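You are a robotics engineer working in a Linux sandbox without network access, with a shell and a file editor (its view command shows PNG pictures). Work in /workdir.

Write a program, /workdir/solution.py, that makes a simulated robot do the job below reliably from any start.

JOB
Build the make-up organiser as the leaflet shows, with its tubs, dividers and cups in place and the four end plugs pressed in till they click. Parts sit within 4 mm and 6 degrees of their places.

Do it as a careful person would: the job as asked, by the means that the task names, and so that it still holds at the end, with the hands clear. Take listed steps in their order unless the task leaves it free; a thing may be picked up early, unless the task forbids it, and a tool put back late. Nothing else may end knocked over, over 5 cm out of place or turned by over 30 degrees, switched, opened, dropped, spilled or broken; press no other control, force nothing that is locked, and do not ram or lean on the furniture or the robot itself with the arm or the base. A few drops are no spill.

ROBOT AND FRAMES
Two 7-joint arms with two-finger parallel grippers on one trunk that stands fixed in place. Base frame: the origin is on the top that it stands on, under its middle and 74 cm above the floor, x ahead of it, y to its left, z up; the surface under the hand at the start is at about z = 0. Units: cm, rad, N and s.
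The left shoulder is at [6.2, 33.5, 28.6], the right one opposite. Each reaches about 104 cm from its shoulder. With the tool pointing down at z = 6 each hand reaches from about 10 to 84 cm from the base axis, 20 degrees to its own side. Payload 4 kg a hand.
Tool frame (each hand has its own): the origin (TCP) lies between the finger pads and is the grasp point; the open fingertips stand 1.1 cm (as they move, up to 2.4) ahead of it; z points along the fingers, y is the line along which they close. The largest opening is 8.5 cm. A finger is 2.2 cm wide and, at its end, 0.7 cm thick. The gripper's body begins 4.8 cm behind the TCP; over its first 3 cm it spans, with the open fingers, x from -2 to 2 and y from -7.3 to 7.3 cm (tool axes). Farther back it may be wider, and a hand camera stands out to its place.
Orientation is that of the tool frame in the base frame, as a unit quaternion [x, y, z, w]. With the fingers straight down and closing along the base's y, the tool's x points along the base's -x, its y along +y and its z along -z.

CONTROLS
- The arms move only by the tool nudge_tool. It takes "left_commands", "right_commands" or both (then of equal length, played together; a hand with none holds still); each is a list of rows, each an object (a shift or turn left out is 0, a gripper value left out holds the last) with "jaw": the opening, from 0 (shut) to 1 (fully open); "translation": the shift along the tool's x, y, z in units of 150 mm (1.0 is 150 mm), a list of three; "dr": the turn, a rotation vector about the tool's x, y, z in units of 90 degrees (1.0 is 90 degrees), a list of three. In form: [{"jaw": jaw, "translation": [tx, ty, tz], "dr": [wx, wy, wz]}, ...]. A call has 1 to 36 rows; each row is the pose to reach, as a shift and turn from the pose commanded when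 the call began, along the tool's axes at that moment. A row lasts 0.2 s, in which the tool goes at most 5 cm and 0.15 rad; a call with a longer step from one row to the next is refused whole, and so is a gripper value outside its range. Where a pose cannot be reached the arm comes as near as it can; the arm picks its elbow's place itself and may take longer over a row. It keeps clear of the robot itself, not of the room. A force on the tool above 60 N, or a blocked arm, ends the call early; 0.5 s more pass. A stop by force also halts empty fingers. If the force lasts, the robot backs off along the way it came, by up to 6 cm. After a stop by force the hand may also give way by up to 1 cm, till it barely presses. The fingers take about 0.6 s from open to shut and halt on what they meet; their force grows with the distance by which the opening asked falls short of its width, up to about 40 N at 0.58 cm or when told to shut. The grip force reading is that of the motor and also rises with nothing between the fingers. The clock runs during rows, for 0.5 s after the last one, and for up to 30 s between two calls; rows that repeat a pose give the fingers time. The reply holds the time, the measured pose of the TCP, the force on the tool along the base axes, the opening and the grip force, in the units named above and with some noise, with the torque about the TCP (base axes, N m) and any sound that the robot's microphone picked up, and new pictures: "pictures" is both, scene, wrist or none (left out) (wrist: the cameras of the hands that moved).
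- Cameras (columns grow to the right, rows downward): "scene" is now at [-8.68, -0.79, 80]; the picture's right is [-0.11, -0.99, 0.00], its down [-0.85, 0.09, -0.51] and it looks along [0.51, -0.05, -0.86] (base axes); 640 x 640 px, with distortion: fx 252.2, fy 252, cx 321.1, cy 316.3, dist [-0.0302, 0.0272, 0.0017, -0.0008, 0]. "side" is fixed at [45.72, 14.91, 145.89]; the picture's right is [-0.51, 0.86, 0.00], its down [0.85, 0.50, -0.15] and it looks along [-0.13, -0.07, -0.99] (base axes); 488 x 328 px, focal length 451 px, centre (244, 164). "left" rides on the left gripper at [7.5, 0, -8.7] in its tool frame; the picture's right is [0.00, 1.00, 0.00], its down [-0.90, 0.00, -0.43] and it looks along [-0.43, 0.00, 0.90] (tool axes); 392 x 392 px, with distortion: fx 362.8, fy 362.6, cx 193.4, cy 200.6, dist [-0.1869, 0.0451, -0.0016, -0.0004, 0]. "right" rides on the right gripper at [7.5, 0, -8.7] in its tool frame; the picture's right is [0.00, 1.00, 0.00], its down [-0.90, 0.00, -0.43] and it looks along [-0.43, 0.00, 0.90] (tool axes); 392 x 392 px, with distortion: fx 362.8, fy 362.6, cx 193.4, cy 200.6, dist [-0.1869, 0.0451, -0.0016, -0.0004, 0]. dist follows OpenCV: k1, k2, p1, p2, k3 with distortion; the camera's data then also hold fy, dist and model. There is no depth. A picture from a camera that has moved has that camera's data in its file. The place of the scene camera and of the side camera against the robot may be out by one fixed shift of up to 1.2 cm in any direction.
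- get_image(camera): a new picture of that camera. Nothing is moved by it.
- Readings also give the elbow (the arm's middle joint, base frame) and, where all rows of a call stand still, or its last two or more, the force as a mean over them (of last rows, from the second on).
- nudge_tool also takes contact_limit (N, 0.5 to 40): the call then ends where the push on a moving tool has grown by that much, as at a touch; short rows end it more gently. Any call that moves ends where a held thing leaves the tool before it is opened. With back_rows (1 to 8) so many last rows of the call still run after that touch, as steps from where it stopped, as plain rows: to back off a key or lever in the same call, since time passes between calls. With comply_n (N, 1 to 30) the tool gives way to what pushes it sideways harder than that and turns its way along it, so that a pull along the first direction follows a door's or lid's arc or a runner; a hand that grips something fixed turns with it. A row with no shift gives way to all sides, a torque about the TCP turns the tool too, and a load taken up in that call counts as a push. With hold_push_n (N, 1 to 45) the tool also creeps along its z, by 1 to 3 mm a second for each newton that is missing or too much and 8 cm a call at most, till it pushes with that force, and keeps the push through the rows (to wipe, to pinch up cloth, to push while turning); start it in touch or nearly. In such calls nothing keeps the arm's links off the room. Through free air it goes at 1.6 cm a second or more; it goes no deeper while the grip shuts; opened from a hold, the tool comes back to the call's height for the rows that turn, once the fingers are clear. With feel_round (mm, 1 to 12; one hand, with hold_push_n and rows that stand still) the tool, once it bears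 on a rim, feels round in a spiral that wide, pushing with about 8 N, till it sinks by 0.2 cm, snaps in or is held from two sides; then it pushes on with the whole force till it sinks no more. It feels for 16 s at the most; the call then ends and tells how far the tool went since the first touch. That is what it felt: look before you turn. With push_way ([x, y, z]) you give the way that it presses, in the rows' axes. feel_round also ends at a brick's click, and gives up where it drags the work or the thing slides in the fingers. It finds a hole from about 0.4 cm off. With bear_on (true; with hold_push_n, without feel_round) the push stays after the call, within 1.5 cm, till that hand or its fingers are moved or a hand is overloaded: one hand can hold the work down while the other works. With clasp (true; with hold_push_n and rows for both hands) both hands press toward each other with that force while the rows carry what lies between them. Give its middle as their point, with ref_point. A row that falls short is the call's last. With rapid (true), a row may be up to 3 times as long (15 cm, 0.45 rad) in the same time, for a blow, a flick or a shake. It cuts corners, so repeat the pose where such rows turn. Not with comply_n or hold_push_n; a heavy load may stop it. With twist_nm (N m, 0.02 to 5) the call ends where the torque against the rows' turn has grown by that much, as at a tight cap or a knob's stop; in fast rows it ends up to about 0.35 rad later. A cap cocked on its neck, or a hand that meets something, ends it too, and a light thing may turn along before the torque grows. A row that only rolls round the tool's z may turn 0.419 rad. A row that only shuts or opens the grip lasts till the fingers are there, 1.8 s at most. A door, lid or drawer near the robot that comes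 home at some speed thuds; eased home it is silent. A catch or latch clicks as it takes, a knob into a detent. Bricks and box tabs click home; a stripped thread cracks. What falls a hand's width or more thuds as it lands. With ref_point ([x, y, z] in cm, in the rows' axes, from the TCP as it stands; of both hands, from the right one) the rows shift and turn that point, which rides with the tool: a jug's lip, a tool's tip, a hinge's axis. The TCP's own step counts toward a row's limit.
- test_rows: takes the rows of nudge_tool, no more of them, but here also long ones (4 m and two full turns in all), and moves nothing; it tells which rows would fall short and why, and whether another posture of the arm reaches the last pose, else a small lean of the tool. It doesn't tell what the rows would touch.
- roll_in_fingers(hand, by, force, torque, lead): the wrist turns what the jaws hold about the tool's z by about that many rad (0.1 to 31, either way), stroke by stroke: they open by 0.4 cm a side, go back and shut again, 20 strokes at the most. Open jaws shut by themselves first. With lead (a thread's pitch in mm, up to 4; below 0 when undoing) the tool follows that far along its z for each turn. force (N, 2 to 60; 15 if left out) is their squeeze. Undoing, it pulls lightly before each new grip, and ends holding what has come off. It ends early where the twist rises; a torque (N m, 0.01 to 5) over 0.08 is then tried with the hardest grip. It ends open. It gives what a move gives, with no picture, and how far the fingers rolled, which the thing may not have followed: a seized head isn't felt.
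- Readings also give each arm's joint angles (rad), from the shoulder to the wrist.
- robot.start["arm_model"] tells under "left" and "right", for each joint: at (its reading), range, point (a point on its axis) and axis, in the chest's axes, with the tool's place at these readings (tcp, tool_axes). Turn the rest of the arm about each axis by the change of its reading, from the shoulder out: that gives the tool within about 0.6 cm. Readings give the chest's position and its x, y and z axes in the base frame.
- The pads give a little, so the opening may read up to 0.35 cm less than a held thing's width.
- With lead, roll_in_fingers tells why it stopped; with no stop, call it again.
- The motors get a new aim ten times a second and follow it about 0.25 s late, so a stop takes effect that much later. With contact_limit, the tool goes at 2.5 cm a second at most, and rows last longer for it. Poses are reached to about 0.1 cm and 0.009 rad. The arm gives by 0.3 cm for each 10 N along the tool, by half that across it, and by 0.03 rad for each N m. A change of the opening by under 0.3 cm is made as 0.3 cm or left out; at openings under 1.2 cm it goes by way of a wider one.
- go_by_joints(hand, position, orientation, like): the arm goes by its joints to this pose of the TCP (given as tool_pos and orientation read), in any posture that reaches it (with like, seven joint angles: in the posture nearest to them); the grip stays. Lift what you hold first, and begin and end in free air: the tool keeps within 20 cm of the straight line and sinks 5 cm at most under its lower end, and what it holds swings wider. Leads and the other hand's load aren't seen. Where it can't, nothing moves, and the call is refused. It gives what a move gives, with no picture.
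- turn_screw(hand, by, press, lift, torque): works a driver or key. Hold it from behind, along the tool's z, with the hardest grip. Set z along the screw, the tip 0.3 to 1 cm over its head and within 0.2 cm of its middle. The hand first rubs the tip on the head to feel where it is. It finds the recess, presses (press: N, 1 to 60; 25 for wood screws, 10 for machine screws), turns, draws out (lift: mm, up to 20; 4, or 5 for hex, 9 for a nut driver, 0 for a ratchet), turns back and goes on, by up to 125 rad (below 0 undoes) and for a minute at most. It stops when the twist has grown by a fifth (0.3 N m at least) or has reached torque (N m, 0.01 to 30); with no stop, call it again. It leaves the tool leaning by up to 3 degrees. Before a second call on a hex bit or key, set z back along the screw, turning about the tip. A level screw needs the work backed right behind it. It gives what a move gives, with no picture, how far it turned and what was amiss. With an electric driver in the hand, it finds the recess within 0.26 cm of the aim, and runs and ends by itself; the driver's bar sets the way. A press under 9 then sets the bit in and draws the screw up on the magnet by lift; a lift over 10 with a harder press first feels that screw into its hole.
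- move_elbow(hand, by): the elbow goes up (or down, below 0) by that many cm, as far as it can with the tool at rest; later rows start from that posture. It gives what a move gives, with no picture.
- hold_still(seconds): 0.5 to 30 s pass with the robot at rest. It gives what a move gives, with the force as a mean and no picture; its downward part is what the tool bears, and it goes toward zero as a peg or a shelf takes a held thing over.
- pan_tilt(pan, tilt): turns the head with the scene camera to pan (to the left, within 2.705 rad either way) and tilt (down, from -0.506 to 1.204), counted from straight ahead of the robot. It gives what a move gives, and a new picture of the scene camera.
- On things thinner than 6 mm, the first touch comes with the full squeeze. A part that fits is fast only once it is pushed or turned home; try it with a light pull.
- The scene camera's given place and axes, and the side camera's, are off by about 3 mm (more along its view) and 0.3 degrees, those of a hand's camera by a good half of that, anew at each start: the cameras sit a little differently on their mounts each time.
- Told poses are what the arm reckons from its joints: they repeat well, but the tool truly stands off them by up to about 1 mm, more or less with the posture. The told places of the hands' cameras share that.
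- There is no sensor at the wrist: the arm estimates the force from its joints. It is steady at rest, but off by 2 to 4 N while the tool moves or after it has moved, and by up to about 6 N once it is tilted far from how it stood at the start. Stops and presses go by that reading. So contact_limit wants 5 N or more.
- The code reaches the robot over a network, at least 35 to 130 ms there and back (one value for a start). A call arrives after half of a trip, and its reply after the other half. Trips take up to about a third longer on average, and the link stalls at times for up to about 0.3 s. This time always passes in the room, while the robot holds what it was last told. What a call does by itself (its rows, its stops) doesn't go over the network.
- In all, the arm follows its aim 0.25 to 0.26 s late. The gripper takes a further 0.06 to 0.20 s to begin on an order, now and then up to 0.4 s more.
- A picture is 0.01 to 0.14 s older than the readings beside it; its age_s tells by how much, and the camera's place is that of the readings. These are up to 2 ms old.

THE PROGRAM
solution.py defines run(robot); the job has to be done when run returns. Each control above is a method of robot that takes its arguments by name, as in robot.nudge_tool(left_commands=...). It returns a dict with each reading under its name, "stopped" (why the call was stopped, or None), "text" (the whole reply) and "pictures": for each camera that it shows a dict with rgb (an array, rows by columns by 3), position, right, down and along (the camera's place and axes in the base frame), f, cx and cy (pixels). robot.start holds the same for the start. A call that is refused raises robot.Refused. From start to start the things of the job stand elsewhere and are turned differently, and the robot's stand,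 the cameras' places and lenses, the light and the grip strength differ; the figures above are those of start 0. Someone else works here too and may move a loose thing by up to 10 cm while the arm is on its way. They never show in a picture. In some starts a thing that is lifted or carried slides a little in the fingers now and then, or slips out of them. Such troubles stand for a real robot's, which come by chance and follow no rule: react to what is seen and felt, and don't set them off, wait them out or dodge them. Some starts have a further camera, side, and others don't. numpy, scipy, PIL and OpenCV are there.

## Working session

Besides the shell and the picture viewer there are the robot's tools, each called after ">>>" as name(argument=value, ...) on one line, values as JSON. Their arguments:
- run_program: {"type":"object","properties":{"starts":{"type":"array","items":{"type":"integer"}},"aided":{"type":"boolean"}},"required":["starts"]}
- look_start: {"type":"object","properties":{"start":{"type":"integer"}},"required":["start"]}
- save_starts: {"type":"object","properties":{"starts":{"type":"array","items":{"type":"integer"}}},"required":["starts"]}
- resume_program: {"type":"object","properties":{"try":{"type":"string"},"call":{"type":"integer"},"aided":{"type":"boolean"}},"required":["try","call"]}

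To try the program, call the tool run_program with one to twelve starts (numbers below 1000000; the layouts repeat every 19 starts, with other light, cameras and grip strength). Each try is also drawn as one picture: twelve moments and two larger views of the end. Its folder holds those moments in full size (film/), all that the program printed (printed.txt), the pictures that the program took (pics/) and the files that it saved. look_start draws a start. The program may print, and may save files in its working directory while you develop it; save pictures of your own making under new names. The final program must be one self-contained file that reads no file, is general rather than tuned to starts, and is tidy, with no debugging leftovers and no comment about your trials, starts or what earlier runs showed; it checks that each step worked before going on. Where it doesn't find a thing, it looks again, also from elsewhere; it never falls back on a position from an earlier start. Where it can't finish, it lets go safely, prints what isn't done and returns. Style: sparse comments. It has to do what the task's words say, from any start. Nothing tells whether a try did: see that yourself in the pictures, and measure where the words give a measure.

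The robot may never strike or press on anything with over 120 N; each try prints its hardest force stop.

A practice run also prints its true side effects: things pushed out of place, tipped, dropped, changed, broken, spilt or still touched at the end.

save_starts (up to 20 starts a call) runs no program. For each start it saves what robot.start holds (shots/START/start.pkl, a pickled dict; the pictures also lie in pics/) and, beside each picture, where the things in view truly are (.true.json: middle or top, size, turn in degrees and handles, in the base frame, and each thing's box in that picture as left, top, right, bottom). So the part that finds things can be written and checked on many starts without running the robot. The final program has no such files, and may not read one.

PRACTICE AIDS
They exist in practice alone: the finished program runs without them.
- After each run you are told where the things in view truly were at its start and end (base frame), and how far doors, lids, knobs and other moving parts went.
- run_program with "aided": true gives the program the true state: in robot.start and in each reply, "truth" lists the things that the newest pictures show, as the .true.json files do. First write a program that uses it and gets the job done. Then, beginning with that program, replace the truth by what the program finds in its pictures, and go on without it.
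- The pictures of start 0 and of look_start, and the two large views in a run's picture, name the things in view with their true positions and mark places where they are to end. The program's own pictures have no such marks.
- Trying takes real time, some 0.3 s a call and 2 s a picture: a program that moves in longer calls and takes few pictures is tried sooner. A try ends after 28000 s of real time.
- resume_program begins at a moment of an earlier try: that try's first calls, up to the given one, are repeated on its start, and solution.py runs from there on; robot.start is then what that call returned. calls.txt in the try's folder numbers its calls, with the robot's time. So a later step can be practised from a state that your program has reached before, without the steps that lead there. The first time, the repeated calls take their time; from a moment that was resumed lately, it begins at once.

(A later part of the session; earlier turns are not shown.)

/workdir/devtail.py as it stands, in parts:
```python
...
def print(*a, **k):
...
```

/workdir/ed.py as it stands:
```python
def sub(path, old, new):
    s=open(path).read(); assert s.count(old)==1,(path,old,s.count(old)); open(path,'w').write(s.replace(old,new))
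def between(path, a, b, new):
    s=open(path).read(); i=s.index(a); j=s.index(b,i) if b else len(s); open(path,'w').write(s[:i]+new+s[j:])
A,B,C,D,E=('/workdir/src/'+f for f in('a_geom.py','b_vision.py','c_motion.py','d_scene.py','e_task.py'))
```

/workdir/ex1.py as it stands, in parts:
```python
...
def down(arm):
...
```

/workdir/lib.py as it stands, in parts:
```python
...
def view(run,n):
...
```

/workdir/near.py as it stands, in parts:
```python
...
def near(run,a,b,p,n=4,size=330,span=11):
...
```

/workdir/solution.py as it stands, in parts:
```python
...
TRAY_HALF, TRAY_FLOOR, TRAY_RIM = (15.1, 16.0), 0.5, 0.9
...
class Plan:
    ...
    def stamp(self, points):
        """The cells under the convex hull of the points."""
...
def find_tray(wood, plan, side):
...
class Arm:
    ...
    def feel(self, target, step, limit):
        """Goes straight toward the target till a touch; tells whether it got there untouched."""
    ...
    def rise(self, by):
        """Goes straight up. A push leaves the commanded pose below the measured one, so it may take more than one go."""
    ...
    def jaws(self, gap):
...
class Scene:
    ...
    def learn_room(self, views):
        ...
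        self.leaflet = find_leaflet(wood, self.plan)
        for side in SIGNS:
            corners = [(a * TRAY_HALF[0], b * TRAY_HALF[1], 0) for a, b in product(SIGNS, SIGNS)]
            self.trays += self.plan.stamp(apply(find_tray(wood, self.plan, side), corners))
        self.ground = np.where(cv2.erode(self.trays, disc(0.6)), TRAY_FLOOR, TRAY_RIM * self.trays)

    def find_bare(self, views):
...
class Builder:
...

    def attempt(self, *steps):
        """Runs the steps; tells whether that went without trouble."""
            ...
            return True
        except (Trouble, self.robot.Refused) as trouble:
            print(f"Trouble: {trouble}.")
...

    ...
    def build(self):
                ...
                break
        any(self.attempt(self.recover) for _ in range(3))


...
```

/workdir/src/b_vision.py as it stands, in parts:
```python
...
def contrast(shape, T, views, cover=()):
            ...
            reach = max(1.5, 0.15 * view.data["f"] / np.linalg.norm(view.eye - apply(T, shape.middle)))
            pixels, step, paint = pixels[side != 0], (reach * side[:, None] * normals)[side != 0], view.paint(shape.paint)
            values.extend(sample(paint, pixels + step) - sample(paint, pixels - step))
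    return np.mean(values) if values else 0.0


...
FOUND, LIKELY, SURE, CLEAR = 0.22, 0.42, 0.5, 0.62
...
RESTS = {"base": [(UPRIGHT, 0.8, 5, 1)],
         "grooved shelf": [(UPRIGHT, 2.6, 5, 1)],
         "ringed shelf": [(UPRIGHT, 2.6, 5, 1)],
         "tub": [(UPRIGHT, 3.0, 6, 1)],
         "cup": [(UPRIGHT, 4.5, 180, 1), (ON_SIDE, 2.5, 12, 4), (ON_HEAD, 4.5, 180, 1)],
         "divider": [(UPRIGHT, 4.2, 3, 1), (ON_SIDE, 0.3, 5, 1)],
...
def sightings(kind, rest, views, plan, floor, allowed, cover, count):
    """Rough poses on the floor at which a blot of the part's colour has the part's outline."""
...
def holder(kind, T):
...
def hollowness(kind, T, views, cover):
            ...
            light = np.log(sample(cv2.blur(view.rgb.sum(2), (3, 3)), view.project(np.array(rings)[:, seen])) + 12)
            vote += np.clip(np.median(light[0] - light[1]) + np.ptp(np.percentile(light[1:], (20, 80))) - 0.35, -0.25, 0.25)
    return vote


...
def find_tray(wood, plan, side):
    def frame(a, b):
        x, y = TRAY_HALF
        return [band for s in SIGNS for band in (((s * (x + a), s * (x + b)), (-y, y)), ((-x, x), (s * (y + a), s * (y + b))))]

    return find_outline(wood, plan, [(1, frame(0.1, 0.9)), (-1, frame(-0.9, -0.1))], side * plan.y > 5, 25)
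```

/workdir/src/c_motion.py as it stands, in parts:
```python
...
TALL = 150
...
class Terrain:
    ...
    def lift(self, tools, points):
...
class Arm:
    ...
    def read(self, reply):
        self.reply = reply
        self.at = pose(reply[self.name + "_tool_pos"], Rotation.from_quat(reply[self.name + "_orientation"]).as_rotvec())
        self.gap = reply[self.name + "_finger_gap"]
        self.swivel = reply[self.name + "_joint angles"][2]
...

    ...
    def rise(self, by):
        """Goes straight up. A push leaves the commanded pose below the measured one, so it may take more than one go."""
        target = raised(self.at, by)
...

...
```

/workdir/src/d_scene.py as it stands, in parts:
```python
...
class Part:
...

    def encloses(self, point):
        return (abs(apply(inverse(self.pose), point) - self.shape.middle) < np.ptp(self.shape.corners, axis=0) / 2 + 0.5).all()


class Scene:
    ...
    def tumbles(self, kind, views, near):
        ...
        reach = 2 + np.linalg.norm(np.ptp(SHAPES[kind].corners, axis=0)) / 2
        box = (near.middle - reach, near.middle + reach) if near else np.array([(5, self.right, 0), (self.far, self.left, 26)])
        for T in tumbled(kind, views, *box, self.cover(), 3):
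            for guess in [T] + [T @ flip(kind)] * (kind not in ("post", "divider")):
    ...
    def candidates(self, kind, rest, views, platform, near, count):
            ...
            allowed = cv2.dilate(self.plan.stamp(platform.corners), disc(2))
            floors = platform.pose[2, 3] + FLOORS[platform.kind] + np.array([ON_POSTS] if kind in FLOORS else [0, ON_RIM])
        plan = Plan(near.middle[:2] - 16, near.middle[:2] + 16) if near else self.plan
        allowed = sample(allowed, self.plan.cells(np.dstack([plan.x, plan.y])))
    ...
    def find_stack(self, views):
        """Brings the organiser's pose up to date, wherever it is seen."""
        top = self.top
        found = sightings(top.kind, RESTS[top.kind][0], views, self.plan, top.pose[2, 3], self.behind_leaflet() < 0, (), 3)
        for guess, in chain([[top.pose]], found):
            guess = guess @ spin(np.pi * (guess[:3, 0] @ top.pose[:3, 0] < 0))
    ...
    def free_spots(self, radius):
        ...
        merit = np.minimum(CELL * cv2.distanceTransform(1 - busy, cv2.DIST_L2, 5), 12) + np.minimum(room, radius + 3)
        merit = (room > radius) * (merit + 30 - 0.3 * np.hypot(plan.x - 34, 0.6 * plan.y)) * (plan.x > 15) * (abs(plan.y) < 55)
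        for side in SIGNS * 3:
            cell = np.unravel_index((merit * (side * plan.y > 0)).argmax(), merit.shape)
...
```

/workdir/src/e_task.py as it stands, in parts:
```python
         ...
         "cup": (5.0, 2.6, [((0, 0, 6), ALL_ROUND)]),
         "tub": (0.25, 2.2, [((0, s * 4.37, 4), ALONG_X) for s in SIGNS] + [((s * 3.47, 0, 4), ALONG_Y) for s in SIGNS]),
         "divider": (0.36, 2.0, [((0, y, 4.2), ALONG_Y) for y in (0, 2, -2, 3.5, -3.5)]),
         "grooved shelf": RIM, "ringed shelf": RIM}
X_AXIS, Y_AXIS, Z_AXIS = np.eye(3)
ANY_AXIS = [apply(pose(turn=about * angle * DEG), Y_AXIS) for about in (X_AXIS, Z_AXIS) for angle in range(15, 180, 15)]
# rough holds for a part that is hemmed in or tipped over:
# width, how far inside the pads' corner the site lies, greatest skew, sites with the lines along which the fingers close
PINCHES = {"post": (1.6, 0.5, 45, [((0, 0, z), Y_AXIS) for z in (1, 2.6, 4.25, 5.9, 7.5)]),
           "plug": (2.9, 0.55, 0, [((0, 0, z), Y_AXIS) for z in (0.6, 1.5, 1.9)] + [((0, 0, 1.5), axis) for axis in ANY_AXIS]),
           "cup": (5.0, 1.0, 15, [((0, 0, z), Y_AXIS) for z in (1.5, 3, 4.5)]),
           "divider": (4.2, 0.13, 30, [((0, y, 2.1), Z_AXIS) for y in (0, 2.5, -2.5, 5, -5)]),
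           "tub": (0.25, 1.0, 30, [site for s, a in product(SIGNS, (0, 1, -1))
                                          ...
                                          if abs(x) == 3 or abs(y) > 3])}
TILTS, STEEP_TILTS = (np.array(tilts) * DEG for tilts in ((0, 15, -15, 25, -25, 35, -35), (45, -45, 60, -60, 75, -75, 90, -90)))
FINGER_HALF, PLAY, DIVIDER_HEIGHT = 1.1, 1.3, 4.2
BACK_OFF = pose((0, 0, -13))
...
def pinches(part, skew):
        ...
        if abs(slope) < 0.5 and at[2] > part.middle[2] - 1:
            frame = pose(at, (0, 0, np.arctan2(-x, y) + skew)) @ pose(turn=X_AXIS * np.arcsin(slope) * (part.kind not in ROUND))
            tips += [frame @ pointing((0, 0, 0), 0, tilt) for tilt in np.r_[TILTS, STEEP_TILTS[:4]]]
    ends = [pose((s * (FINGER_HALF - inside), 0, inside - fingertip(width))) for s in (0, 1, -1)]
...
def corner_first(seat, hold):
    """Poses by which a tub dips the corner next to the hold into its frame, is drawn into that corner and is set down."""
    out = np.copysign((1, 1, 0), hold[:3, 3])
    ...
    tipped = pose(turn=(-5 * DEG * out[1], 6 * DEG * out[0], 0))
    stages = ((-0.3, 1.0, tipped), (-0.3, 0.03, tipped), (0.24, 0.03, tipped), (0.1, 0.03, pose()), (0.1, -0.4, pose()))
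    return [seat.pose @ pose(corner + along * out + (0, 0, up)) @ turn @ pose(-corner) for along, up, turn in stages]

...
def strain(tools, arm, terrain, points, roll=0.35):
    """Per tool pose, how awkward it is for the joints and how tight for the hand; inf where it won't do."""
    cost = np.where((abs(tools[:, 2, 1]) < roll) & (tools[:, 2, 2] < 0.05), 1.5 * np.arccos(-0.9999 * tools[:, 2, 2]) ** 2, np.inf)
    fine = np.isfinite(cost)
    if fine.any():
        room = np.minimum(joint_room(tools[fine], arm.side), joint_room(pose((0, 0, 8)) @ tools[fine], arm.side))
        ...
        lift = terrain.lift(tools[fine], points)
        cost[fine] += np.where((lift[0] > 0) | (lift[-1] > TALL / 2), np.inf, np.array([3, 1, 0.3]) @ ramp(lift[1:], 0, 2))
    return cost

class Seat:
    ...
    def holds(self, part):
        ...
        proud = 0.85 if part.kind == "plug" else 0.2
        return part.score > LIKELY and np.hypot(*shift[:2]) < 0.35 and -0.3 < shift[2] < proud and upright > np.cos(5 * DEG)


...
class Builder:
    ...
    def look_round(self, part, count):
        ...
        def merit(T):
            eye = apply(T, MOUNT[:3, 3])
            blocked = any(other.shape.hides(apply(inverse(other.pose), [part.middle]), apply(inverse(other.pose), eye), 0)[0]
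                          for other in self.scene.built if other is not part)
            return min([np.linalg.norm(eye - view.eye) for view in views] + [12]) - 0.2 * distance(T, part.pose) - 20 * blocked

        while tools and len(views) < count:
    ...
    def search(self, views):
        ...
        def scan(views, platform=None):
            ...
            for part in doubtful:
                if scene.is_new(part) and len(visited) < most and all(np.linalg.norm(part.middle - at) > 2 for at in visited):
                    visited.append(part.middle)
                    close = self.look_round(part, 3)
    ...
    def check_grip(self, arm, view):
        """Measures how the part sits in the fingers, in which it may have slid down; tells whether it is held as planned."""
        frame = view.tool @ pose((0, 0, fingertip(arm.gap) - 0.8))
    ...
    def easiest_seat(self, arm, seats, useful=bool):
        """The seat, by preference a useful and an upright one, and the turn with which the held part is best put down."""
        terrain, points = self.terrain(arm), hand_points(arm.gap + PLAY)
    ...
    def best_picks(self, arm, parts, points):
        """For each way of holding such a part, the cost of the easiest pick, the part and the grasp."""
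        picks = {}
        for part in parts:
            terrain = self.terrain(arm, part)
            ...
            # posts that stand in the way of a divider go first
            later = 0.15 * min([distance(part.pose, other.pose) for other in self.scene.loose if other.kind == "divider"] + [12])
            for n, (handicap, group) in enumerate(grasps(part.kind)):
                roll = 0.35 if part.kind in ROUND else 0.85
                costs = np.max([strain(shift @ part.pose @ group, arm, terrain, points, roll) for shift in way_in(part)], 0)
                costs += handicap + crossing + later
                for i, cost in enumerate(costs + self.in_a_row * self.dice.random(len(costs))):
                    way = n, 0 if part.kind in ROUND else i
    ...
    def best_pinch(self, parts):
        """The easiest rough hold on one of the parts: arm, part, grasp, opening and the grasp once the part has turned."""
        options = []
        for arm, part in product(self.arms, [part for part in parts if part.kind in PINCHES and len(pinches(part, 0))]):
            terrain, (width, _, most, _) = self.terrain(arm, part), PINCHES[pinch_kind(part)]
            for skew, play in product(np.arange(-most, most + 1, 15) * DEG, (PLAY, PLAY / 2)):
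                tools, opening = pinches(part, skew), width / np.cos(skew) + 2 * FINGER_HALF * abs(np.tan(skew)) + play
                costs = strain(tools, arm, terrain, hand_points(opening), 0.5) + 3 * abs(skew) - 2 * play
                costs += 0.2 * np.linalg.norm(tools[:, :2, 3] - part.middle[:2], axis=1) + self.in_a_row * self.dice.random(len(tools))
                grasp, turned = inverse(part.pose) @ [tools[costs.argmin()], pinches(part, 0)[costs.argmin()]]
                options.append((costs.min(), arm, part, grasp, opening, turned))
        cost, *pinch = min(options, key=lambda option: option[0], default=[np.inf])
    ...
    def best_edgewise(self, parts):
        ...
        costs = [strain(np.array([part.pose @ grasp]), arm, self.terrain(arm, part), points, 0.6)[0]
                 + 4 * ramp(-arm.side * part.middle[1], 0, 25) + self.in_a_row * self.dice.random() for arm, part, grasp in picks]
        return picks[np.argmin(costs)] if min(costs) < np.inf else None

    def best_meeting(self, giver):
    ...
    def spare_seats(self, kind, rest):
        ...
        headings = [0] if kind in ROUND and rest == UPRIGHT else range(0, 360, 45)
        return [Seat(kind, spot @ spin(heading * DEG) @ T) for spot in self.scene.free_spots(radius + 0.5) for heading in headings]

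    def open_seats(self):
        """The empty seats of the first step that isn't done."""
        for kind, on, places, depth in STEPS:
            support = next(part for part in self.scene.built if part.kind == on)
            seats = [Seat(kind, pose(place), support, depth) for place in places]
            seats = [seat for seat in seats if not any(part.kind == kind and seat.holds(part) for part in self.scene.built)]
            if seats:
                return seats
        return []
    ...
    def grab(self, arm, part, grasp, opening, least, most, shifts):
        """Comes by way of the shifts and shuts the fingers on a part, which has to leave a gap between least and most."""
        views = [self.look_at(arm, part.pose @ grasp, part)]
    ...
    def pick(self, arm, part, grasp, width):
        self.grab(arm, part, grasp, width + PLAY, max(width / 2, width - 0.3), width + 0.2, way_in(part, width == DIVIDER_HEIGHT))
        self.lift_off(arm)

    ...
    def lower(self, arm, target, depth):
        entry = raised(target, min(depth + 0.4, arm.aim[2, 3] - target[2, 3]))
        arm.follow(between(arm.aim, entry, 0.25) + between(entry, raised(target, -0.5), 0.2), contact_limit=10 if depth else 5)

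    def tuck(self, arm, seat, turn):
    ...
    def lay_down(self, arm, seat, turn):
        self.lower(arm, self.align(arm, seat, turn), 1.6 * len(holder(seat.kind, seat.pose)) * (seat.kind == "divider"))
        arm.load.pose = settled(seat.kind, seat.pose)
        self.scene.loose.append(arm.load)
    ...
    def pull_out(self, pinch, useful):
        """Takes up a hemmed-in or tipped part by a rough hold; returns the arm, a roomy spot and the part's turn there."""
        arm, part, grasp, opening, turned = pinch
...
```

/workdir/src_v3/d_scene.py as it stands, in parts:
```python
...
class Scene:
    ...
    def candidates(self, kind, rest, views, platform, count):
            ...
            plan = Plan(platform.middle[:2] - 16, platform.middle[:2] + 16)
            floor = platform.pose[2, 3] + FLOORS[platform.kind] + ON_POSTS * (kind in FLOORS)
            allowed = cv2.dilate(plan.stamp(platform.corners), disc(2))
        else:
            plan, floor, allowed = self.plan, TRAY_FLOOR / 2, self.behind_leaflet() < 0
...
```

```bash
cd /workdir && cp -r src src_v7 && cat > /tmp/tidy.py <<'EOF'
import sys,re
sys.path.insert(0,'/workdir')
from ed import *
s=open(E).read()
s=re.sub(r'(?m)^ *self\.note\(.*\n','',s); open(E,'w').write(s)

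sub(B,'''            pixels, step, paint = pixels[side != 0], (reach * side[:, None] * normals)[side != 0], view.paint(shape.paint)
''','''            pixels, step = pixels[side != 0], (reach * side[:, None] * normals)[side != 0]
            paint = view.paint(shape.paint)
''')
sub(B,'''            vote += np.clip(np.median(light[0] - light[1]) + np.ptp(np.percentile(light[1:], (20, 80))) - 0.35, -0.25, 0.25)
''','''            darker, uneven = np.median(light[0] - light[1]), np.ptp(np.percentile(light[1:], (20, 80)))
            vote += np.clip(darker + uneven - 0.35, -0.25, 0.25)
''')
sub(B,'''        return [band for s in SIGNS for band in (((s * (x + a), s * (x + b)), (-y, y)), ((-x, x), (s * (y + a), s * (y + b))))]
''','''        return ([((s * (x + a), s * (x + b)), (-y, y)) for s in SIGNS]
                + [((-x, x), (s * (y + a), s * (y + b))) for s in SIGNS])
''')
sub(C,'''        self.at = pose(reply[self.name + "_tool_pos"], Rotation.from_quat(reply[self.name + "_orientation"]).as_rotvec())
''','''        turn = Rotation.from_quat(reply[self.name + "_orientation"]).as_rotvec()
        self.at = pose(reply[self.name + "_tool_pos"], turn)
''')
sub(C,'''"""Goes straight up. A push leaves the commanded pose below the measured one, so it may take more than one go."""''',
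'''"""Goes straight up; a push leaves the commanded pose below the measured one, so it may take several goes."""''')
sub(D,'''        return (abs(apply(inverse(self.pose), point) - self.shape.middle) < np.ptp(self.shape.corners, axis=0) / 2 + 0.5).all()
''','''        half = np.ptp(self.shape.corners, axis=0) / 2 + 0.5
        return (abs(apply(inverse(self.pose), point) - self.shape.middle) < half).all()
''')
sub(D,'''        box = (near.middle - reach, near.middle + reach) if near else np.array([(5, self.right, 0), (self.far, self.left, 26)])
''','''        anywhere = np.array([(5, self.right, 0), (self.far, self.left, 26)])
        box = (near.middle - reach, near.middle + reach) if near else anywhere
''')
sub(D,'''            floors = platform.pose[2, 3] + FLOORS[platform.kind] + np.array([ON_POSTS] if kind in FLOORS else [0, ON_RIM])
''','''            floor = platform.pose[2, 3] + FLOORS[platform.kind]
            floors = [floor + ON_POSTS] if kind in FLOORS else [floor, floor + ON_RIM]
''')
sub(D,'''        top = self.top
        found = sightings(top.kind, RESTS[top.kind][0], views, self.plan, top.pose[2, 3], self.behind_leaflet() < 0, (), 3)
''','''        top, allowed = self.top, self.behind_leaflet() < 0
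        found = sightings(top.kind, RESTS[top.kind][0], views, self.plan, top.pose[2, 3], allowed, (), 3)
''')
sub(D,'''        merit = (room > radius) * (merit + 30 - 0.3 * np.hypot(plan.x - 34, 0.6 * plan.y)) * (plan.x > 15) * (abs(plan.y) < 55)
''','''        usable = (room > radius) & (plan.x > 15) & (abs(plan.y) < 55)
        merit = usable * (merit + 30 - 0.3 * np.hypot(plan.x - 34, 0.6 * plan.y))
''')
sub(E,'''         "tub": (0.25, 2.2, [((0, s * 4.37, 4), ALONG_X) for s in SIGNS] + [((s * 3.47, 0, 4), ALONG_Y) for s in SIGNS]),
''','''         "tub": (0.25, 2.2, [((0, s * 4.37, 4), ALONG_X) for s in SIGNS]
                 + [((s * 3.47, 0, 4), ALONG_Y) for s in SIGNS]),
''')
sub(E,'''# rough holds for a part that is hemmed in or tipped over:
# width, how far inside the pads' corner the site lies, greatest skew, sites with the lines along which the fingers close
''','''# rough holds for a part that is hemmed in or tipped over: width, how far inside the pads' corner the site lies,
# greatest skew, and the sites with the lines along which the fingers close
''')
sub(E,'''           "plug": (2.9, 0.55, 0, [((0, 0, z), Y_AXIS) for z in (0.6, 1.5, 1.9)] + [((0, 0, 1.5), axis) for axis in ANY_AXIS]),
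''','''           "plug": (2.9, 0.55, 0, [((0, 0, z), Y_AXIS) for z in (0.6, 1.5, 1.9)]
                    + [((0, 0, 1.5), axis) for axis in ANY_AXIS]),
''')
sub(E,'''TILTS, STEEP_TILTS = (np.array(tilts) * DEG for tilts in ((0, 15, -15, 25, -25, 35, -35), (45, -45, 60, -60, 75, -75, 90, -90)))
''','''TILTS = np.array((0, 15, -15, 25, -25, 35, -35)) * DEG
STEEP_TILTS = np.array((45, -45, 60, -60, 75, -75, 90, -90)) * DEG
''')
sub(E,'''            frame = pose(at, (0, 0, np.arctan2(-x, y) + skew)) @ pose(turn=X_AXIS * np.arcsin(slope) * (part.kind not in ROUND))
''','''            roll = 0 if part.kind in ROUND else np.arcsin(slope)
            frame = pose(at, (0, 0, np.arctan2(-x, y) + skew)) @ pose(turn=roll * X_AXIS)
''')
sub(E,'''"""Poses by which a tub dips the corner next to the hold into its frame, is drawn into that corner and is set down."""''',
'''"""Poses by which a tub dips the corner next to the hold into its frame, is drawn into it and is set down."""''')
sub(E,'''    stages = ((-0.3, 1.0, tipped), (-0.3, 0.03, tipped), (0.24, 0.03, tipped), (0.1, 0.03, pose()), (0.1, -0.4, pose()))
''','''    stages = [(-0.3, 1.0, tipped), (-0.3, 0.03, tipped), (0.24, 0.03, tipped), (0.1, 0.03, pose()), (0.1, -0.4, pose())]
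''')
sub(E,'''    cost = np.where((abs(tools[:, 2, 1]) < roll) & (tools[:, 2, 2] < 0.05), 1.5 * np.arccos(-0.9999 * tools[:, 2, 2]) ** 2, np.inf)
    fine = np.isfinite(cost)
''','''    fine = (abs(tools[:, 2, 1]) < roll) & (tools[:, 2, 2] < 0.05)
    cost = np.where(fine, 1.5 * np.arccos(-0.9999 * tools[:, 2, 2]) ** 2, np.inf)
''')
sub(E,'''        cost[fine] += np.where((lift[0] > 0) | (lift[-1] > TALL / 2), np.inf, np.array([3, 1, 0.3]) @ ramp(lift[1:], 0, 2))
''','''        blocked = (lift[0] > 0) | (lift[-1] > TALL / 2)
        cost[fine] += np.where(blocked, np.inf, np.array([3, 1, 0.3]) @ ramp(lift[1:], 0, 2))
''')
sub(E,'''        return part.score > LIKELY and np.hypot(*shift[:2]) < 0.35 and -0.3 < shift[2] < proud and upright > np.cos(5 * DEG)
''','''        in_place = np.hypot(*shift[:2]) < 0.35 and -0.3 < shift[2] < proud
        return part.score > LIKELY and in_place and upright > np.cos(5 * DEG)
''')
sub(E,'''            blocked = any(other.shape.hides(apply(inverse(other.pose), [part.middle]), apply(inverse(other.pose), eye), 0)[0]
                          for other in self.scene.built if other is not part)
            return min([np.linalg.norm(eye - view.eye) for view in views] + [12]) - 0.2 * distance(T, part.pose) - 20 * blocked
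''','''            blocked = any(other.hides(part.middle, eye) for other in self.scene.built if other is not part)
            apart = min([np.linalg.norm(eye - view.eye) for view in views] + [12])
            return apart - 0.2 * distance(T, part.pose) - 20 * blocked
''')
sub(D,'''    def encloses(self, point):''','''    def hides(self, point, eye):
        back = inverse(self.pose)
        return self.shape.hides(apply(back, [point]), apply(back, eye), 0)[0]

    def encloses(self, point):''')
sub(E,'''                if scene.is_new(part) and len(visited) < most and all(np.linalg.norm(part.middle - at) > 2 for at in visited):
''','''                unseen = all(np.linalg.norm(part.middle - at) > 2 for at in visited)
                if unseen and scene.is_new(part) and len(visited) < most:
''')
sub(E,'''"""Measures how the part sits in the fingers, in which it may have slid down; tells whether it is held as planned."""''',
'''"""Measures how the part sits in the fingers, where it may have slid down; tells whether it is held well."""''')
sub(E,'''"""The seat, by preference a useful and an upright one, and the turn with which the held part is best put down."""''',
'''"""The seat, by preference a useful and upright one, and the turn with which the held part is best put down."""''')
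sub(E,'''            later = 0.15 * min([distance(part.pose, other.pose) for other in self.scene.loose if other.kind == "divider"] + [12])
''','''            later = 0.15 * min([distance(part.pose, divider.pose) for divider in dividers] + [12])
''')
sub(E,'''        picks = {}
''','''        picks, dividers = {}, [part for part in self.scene.loose if part.kind == "divider"]
''')
sub(E,'''                costs = np.max([strain(shift @ part.pose @ group, arm, terrain, points, roll) for shift in way_in(part)], 0)
                costs += handicap + crossing + later
''','''                costs = [strain(shift @ part.pose @ group, arm, terrain, points, roll) for shift in way_in(part)]
                costs = np.max(costs, 0) + (handicap + crossing + later)
''')
sub(E,'''"""The easiest rough hold on one of the parts: arm, part, grasp, opening and the grasp once the part has turned."""
        options = []
        for arm, part in product(self.arms, [part for part in parts if part.kind in PINCHES and len(pinches(part, 0))]):
''','''"""The easiest rough hold on one of the parts: arm, part, grasp, opening and the grasp once it has turned."""
        options = []
        for arm, part in product(self.arms, [part for part in parts if part.kind in PINCHES and len(pinches(part, 0))]):
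''')
sub(E,'''                tools, opening = pinches(part, skew), width / np.cos(skew) + 2 * FINGER_HALF * abs(np.tan(skew)) + play
''','''                tools, opening = pinches(part, skew), width / np.cos(skew) + 2 * FINGER_HALF * abs(np.tan(skew)) + play
''')
sub(E,'''                costs += 0.2 * np.linalg.norm(tools[:, :2, 3] - part.middle[:2], axis=1) + self.in_a_row * self.dice.random(len(tools))
''','''                costs += 0.2 * np.linalg.norm(tools[:, :2, 3] - part.middle[:2], axis=1)
                costs += self.in_a_row * self.dice.random(len(tools))
''')
sub(E,'''                 + 4 * ramp(-arm.side * part.middle[1], 0, 25) + self.in_a_row * self.dice.random() for arm, part, grasp in picks]
''','''                 + 4 * ramp(-arm.side * part.middle[1], 0, 25) + self.in_a_row * self.dice.random()
                 for arm, part, grasp in picks]
''')
sub(E,'''        return [Seat(kind, spot @ spin(heading * DEG) @ T) for spot in self.scene.free_spots(radius + 0.5) for heading in headings]
''','''        return [Seat(kind, spot @ spin(heading * DEG) @ T)
                for spot in self.scene.free_spots(radius + 0.5) for heading in headings]
''')
sub(E,'''            support = next(part for part in self.scene.built if part.kind == on)
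            seats = [Seat(kind, pose(place), support, depth) for place in places]
            seats = [seat for seat in seats if not any(part.kind == kind and seat.holds(part) for part in self.scene.built)]
''','''            support = next(part for part in self.scene.built if part.kind == on)
            done = [part for part in self.scene.built if part.kind == kind]
            seats = [Seat(kind, pose(place), support, depth) for place in places]
            seats = [seat for seat in seats if not any(map(seat.holds, done))]
''')
sub(E,'''"""Comes by way of the shifts and shuts the fingers on a part, which has to leave a gap between least and most."""''',
'''"""Comes by way of the shifts and shuts the fingers on a part, which has to leave a gap from least to most."""''')
sub(E,'''        self.grab(arm, part, grasp, width + PLAY, max(width / 2, width - 0.3), width + 0.2, way_in(part, width == DIVIDER_HEIGHT))
''','''        shifts = way_in(part, rough=width == DIVIDER_HEIGHT)
        self.grab(arm, part, grasp, width + PLAY, max(width / 2, width - 0.3), width + 0.2, shifts)
''')
sub(E,'''        arm.follow(between(arm.aim, entry, 0.25) + between(entry, raised(target, -0.5), 0.2), contact_limit=10 if depth else 5)
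''','''        path = between(arm.aim, entry, 0.25) + between(entry, raised(target, -0.5), 0.2)
        arm.follow(path, contact_limit=10 if depth else 5)
''')
sub(E,'''        self.lower(arm, self.align(arm, seat, turn), 1.6 * len(holder(seat.kind, seat.pose)) * (seat.kind == "divider"))
''','''        in_rack = seat.kind == "divider" and holder(seat.kind, seat.pose)
        self.lower(arm, self.align(arm, seat, turn), 1.6 if in_rack else 0)
''')
sub(E,'''"""Takes up a hemmed-in or tipped part by a rough hold; returns the arm, a roomy spot and the part's turn there."""''',
'''"""Takes up a hemmed-in or tipped part by a rough hold; returns the arm, a roomy spot and the turn there."""''')
EOF
python /tmp/tidy.py && awk 'length>120 {print FILENAME": "FNR": "length": "$0}' src/*.py; cat chaos.py
```

```text
CHAOS = {"tub": .2, "post": .1, "grooved shelf": .25, "ringed shelf": .25, "divider": .35, "plug": .22, "cup": .35}
_go = Arm.go
def _chaos_go(self, path, gap=None, look=False):
    who = [sys._getframe(i).f_code.co_name for i in range(1, 6)]
    if self.load and who[0] == 'reach' and 'seat_part' in who + [sys._getframe(6).f_code.co_name] and not getattr(self.load, 'done', 0):
        rng = np.random.default_rng(int(abs(self.robot.start['left_tool_pos'][0] * 1000 + self.robot.start['right_tool_pos'][1] * 1e5)) + int(self.load.middle[0] * 7) * 1000)
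        self.load.done = 1
        Dev.dropped = getattr(Dev, 'dropped', [])
        if rng.random() < CHAOS[self.load.kind] and self.load.kind not in Dev.dropped[-1:]:
            n = max(1, int(len(path) * rng.uniform(0, 0.9)))
            self.follow(path[:n]); self.call((path[n:n + 3] + [path[n]] * 3)[:3], self.gap + 1.5)
            say('!! CHAOS dropped', self.load.kind, 'at', self.at[:3, 3]); Dev.dropped.append(self.load.kind); self.load = None
            raise Trouble("the part slipped out of the fingers")
    return _go(self, path, gap, look)
Arm.go = _chaos_go
```

```bash
cd /workdir && cat > /tmp/tidy2.py <<'EOF'
import sys,re
sys.path.insert(0,'/workdir')
from ed import *
sub(D,'''        for side in SIGNS:
            corners = [(a * TRAY_HALF[0], b * TRAY_HALF[1], 0) for a, b in product(SIGNS, SIGNS)]
            self.trays += self.plan.stamp(apply(find_tray(wood, self.plan, side), corners))
''','''        corners = [(a * TRAY_HALF[0], b * TRAY_HALF[1], 0) for a, b in product(SIGNS, SIGNS)]
        trays = [self.plan.stamp(apply(find_tray(wood, self.plan, side), corners)) for side in SIGNS]
        self.trays = np.max(trays, 0).astype(np.float32)
''')
sub(E,'''    def attempt(self, *steps):''','''    def set_down(self):
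        """As a last resort, lowers what is still held till it touches something and lets go of it there."""
        for arm in [arm for arm in self.arms if arm.load]:
            arm.feel(raised(arm.aim, -arm.aim[2, 3]), 0.5, 6)
            arm.load = None
            arm.jaws(arm.gap + PLAY)
            arm.rise(15)

    def attempt(self, *steps):''')
sub(E,'''        except (Trouble, self.robot.Refused) as trouble:''','''        except (Trouble, self.robot.Refused, ValueError, cv2.error) as trouble:''')
sub(E,'''        any(self.attempt(self.recover) for _ in range(3))
''','''        if not any(self.attempt(self.recover) for _ in range(3)):
            self.attempt(self.set_down)
''')
EOF
python /tmp/tidy2.py && python mk.py final && wc solution.py && python - <<'EOF'
import ast,builtins,sys
src=open('/workdir/solution.py').read()
tree=ast.parse(src)
ns={}
exec(compile(src,'solution.py','exec'),ns)
# names loaded but defined nowhere
defined=set(ns)|set(dir(builtins))
for n in ast.walk(tree):
    if isinstance(n,ast.Name) and isinstance(n.ctx,ast.Store): defined.add(n.id)
    if isinstance(n,ast.arg): defined.add(n.arg)
    if isinstance(n,(ast.FunctionDef,ast.ClassDef)): defined.add(n.name)
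    if isinstance(n,ast.ExceptHandler) and n.name: defined.add(n.name)
print('undefined',{n.id for n in ast.walk(tree) if isinstance(n,ast.Name) and n.id not in defined})
# self.attr used but never set/defined
attrs={n.attr for n in ast.walk(tree) if isinstance(n,ast.Attribute) and isinstance(n.ctx,ast.Store)}|{n.name for n in ast.walk(tree) if isinstance(n,ast.FunctionDef)}
print('attrs',{n.attr for n in ast.walk(tree) if isinstance(n,ast.Attribute) and isinstance(n.value,ast.Name) and n.value.id in('self','arm','scene','part','seat','view') and n.attr not in attrs})
# per-function unused locals
import symtable
def walk(t):
    for c in t.get_children():
        if c.get_type()=='function':
            free=set()
            def fr(x):
                for k in x.get_children():
                    free.update(s.get_name() for s in k.get_symbols() if s.is_free()); fr(k)
            fr(c)
            u=[s.get_name() for s in c.get_symbols() if s.is_local() and not s.is_referenced() and s.get_name() not in free and s.get_name() not in('_','self','.0')]
            g=[s.get_name() for s in c.get_symbols() if s.is_global() and s.get_name() not in ns and s.get_name() not in dir(builtins)]
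            if u or g: print(c.get_name(),c.get_lineno(),'unused',u,'bad global',g)
        walk(c)
walk(symtable.symtable(src,'s','exec'))
EOF
diff -r src_v7 src | grep -c '^>'
```

```text
 1964 12379 97516 solution.py
undefined set()
attrs set()
include 102 unused ['x', 'y', 'z'] bad global []
outlines 484 unused ['change'] bad global []
painted 511 unused ['cover', 'points'] bad global []
sightings 601 unused ['views', 'floor', 'cover'] bad global []
facing 668 unused ['corners'] bad global []
hollowness 701 unused ['kind'] bad global []
find_outline 734 unused ['small'] bad global []
frame 757 unused ['a', 'b', 'x', 'y'] bad global []
box_points 806 unused ['pitch'] bad global []
__init__ 825 unused ['height'] bad global []
lift 829 unused ['cells'] bad global []
arch 851 unused ['floor'] bad global []
route 867 unused ['leg'] bad global []
leg 871 unused ['start', 'end'] bad global []
top 1029 unused [] bad global ['self', 'part']
cover 1033 unused ['but'] bad global []
learn_room 1044 unused ['corners'] bad global []
discover 1106 unused ['paint', 'count'] bad global []
corners_at 1221 unused ['z'] bad global []
group 1268 unused ['tool'] bad global []
pinches 1290 unused ['width', 'inside', 'frame'] bad global []
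corner_first 1323 unused ['seat', 'corner'] bad global []
sweep 1443 unused ['stations'] bad global []
viewpoint 1447 unused ['ray', 'start'] bad global []
look_round 1465 unused ['terrain', 'merit'] bad global []
easiest_seat 1579 unused ['terrain', 'points'] bad global []
best_picks 1587 unused ['points', 'terrain', 'roll'] bad global []
best_edgewise 1642 unused ['points'] bad global []
best_meeting 1650 unused ['hold'] bad global []
spare_seats 1661 unused ['headings'] bad global []
open_seats 1668 unused ['kind', 'depth', 'support', 'done'] bad global []
press 1783 unused ['top'] bad global []
run 1959 unused ['done'] bad global []
83
```

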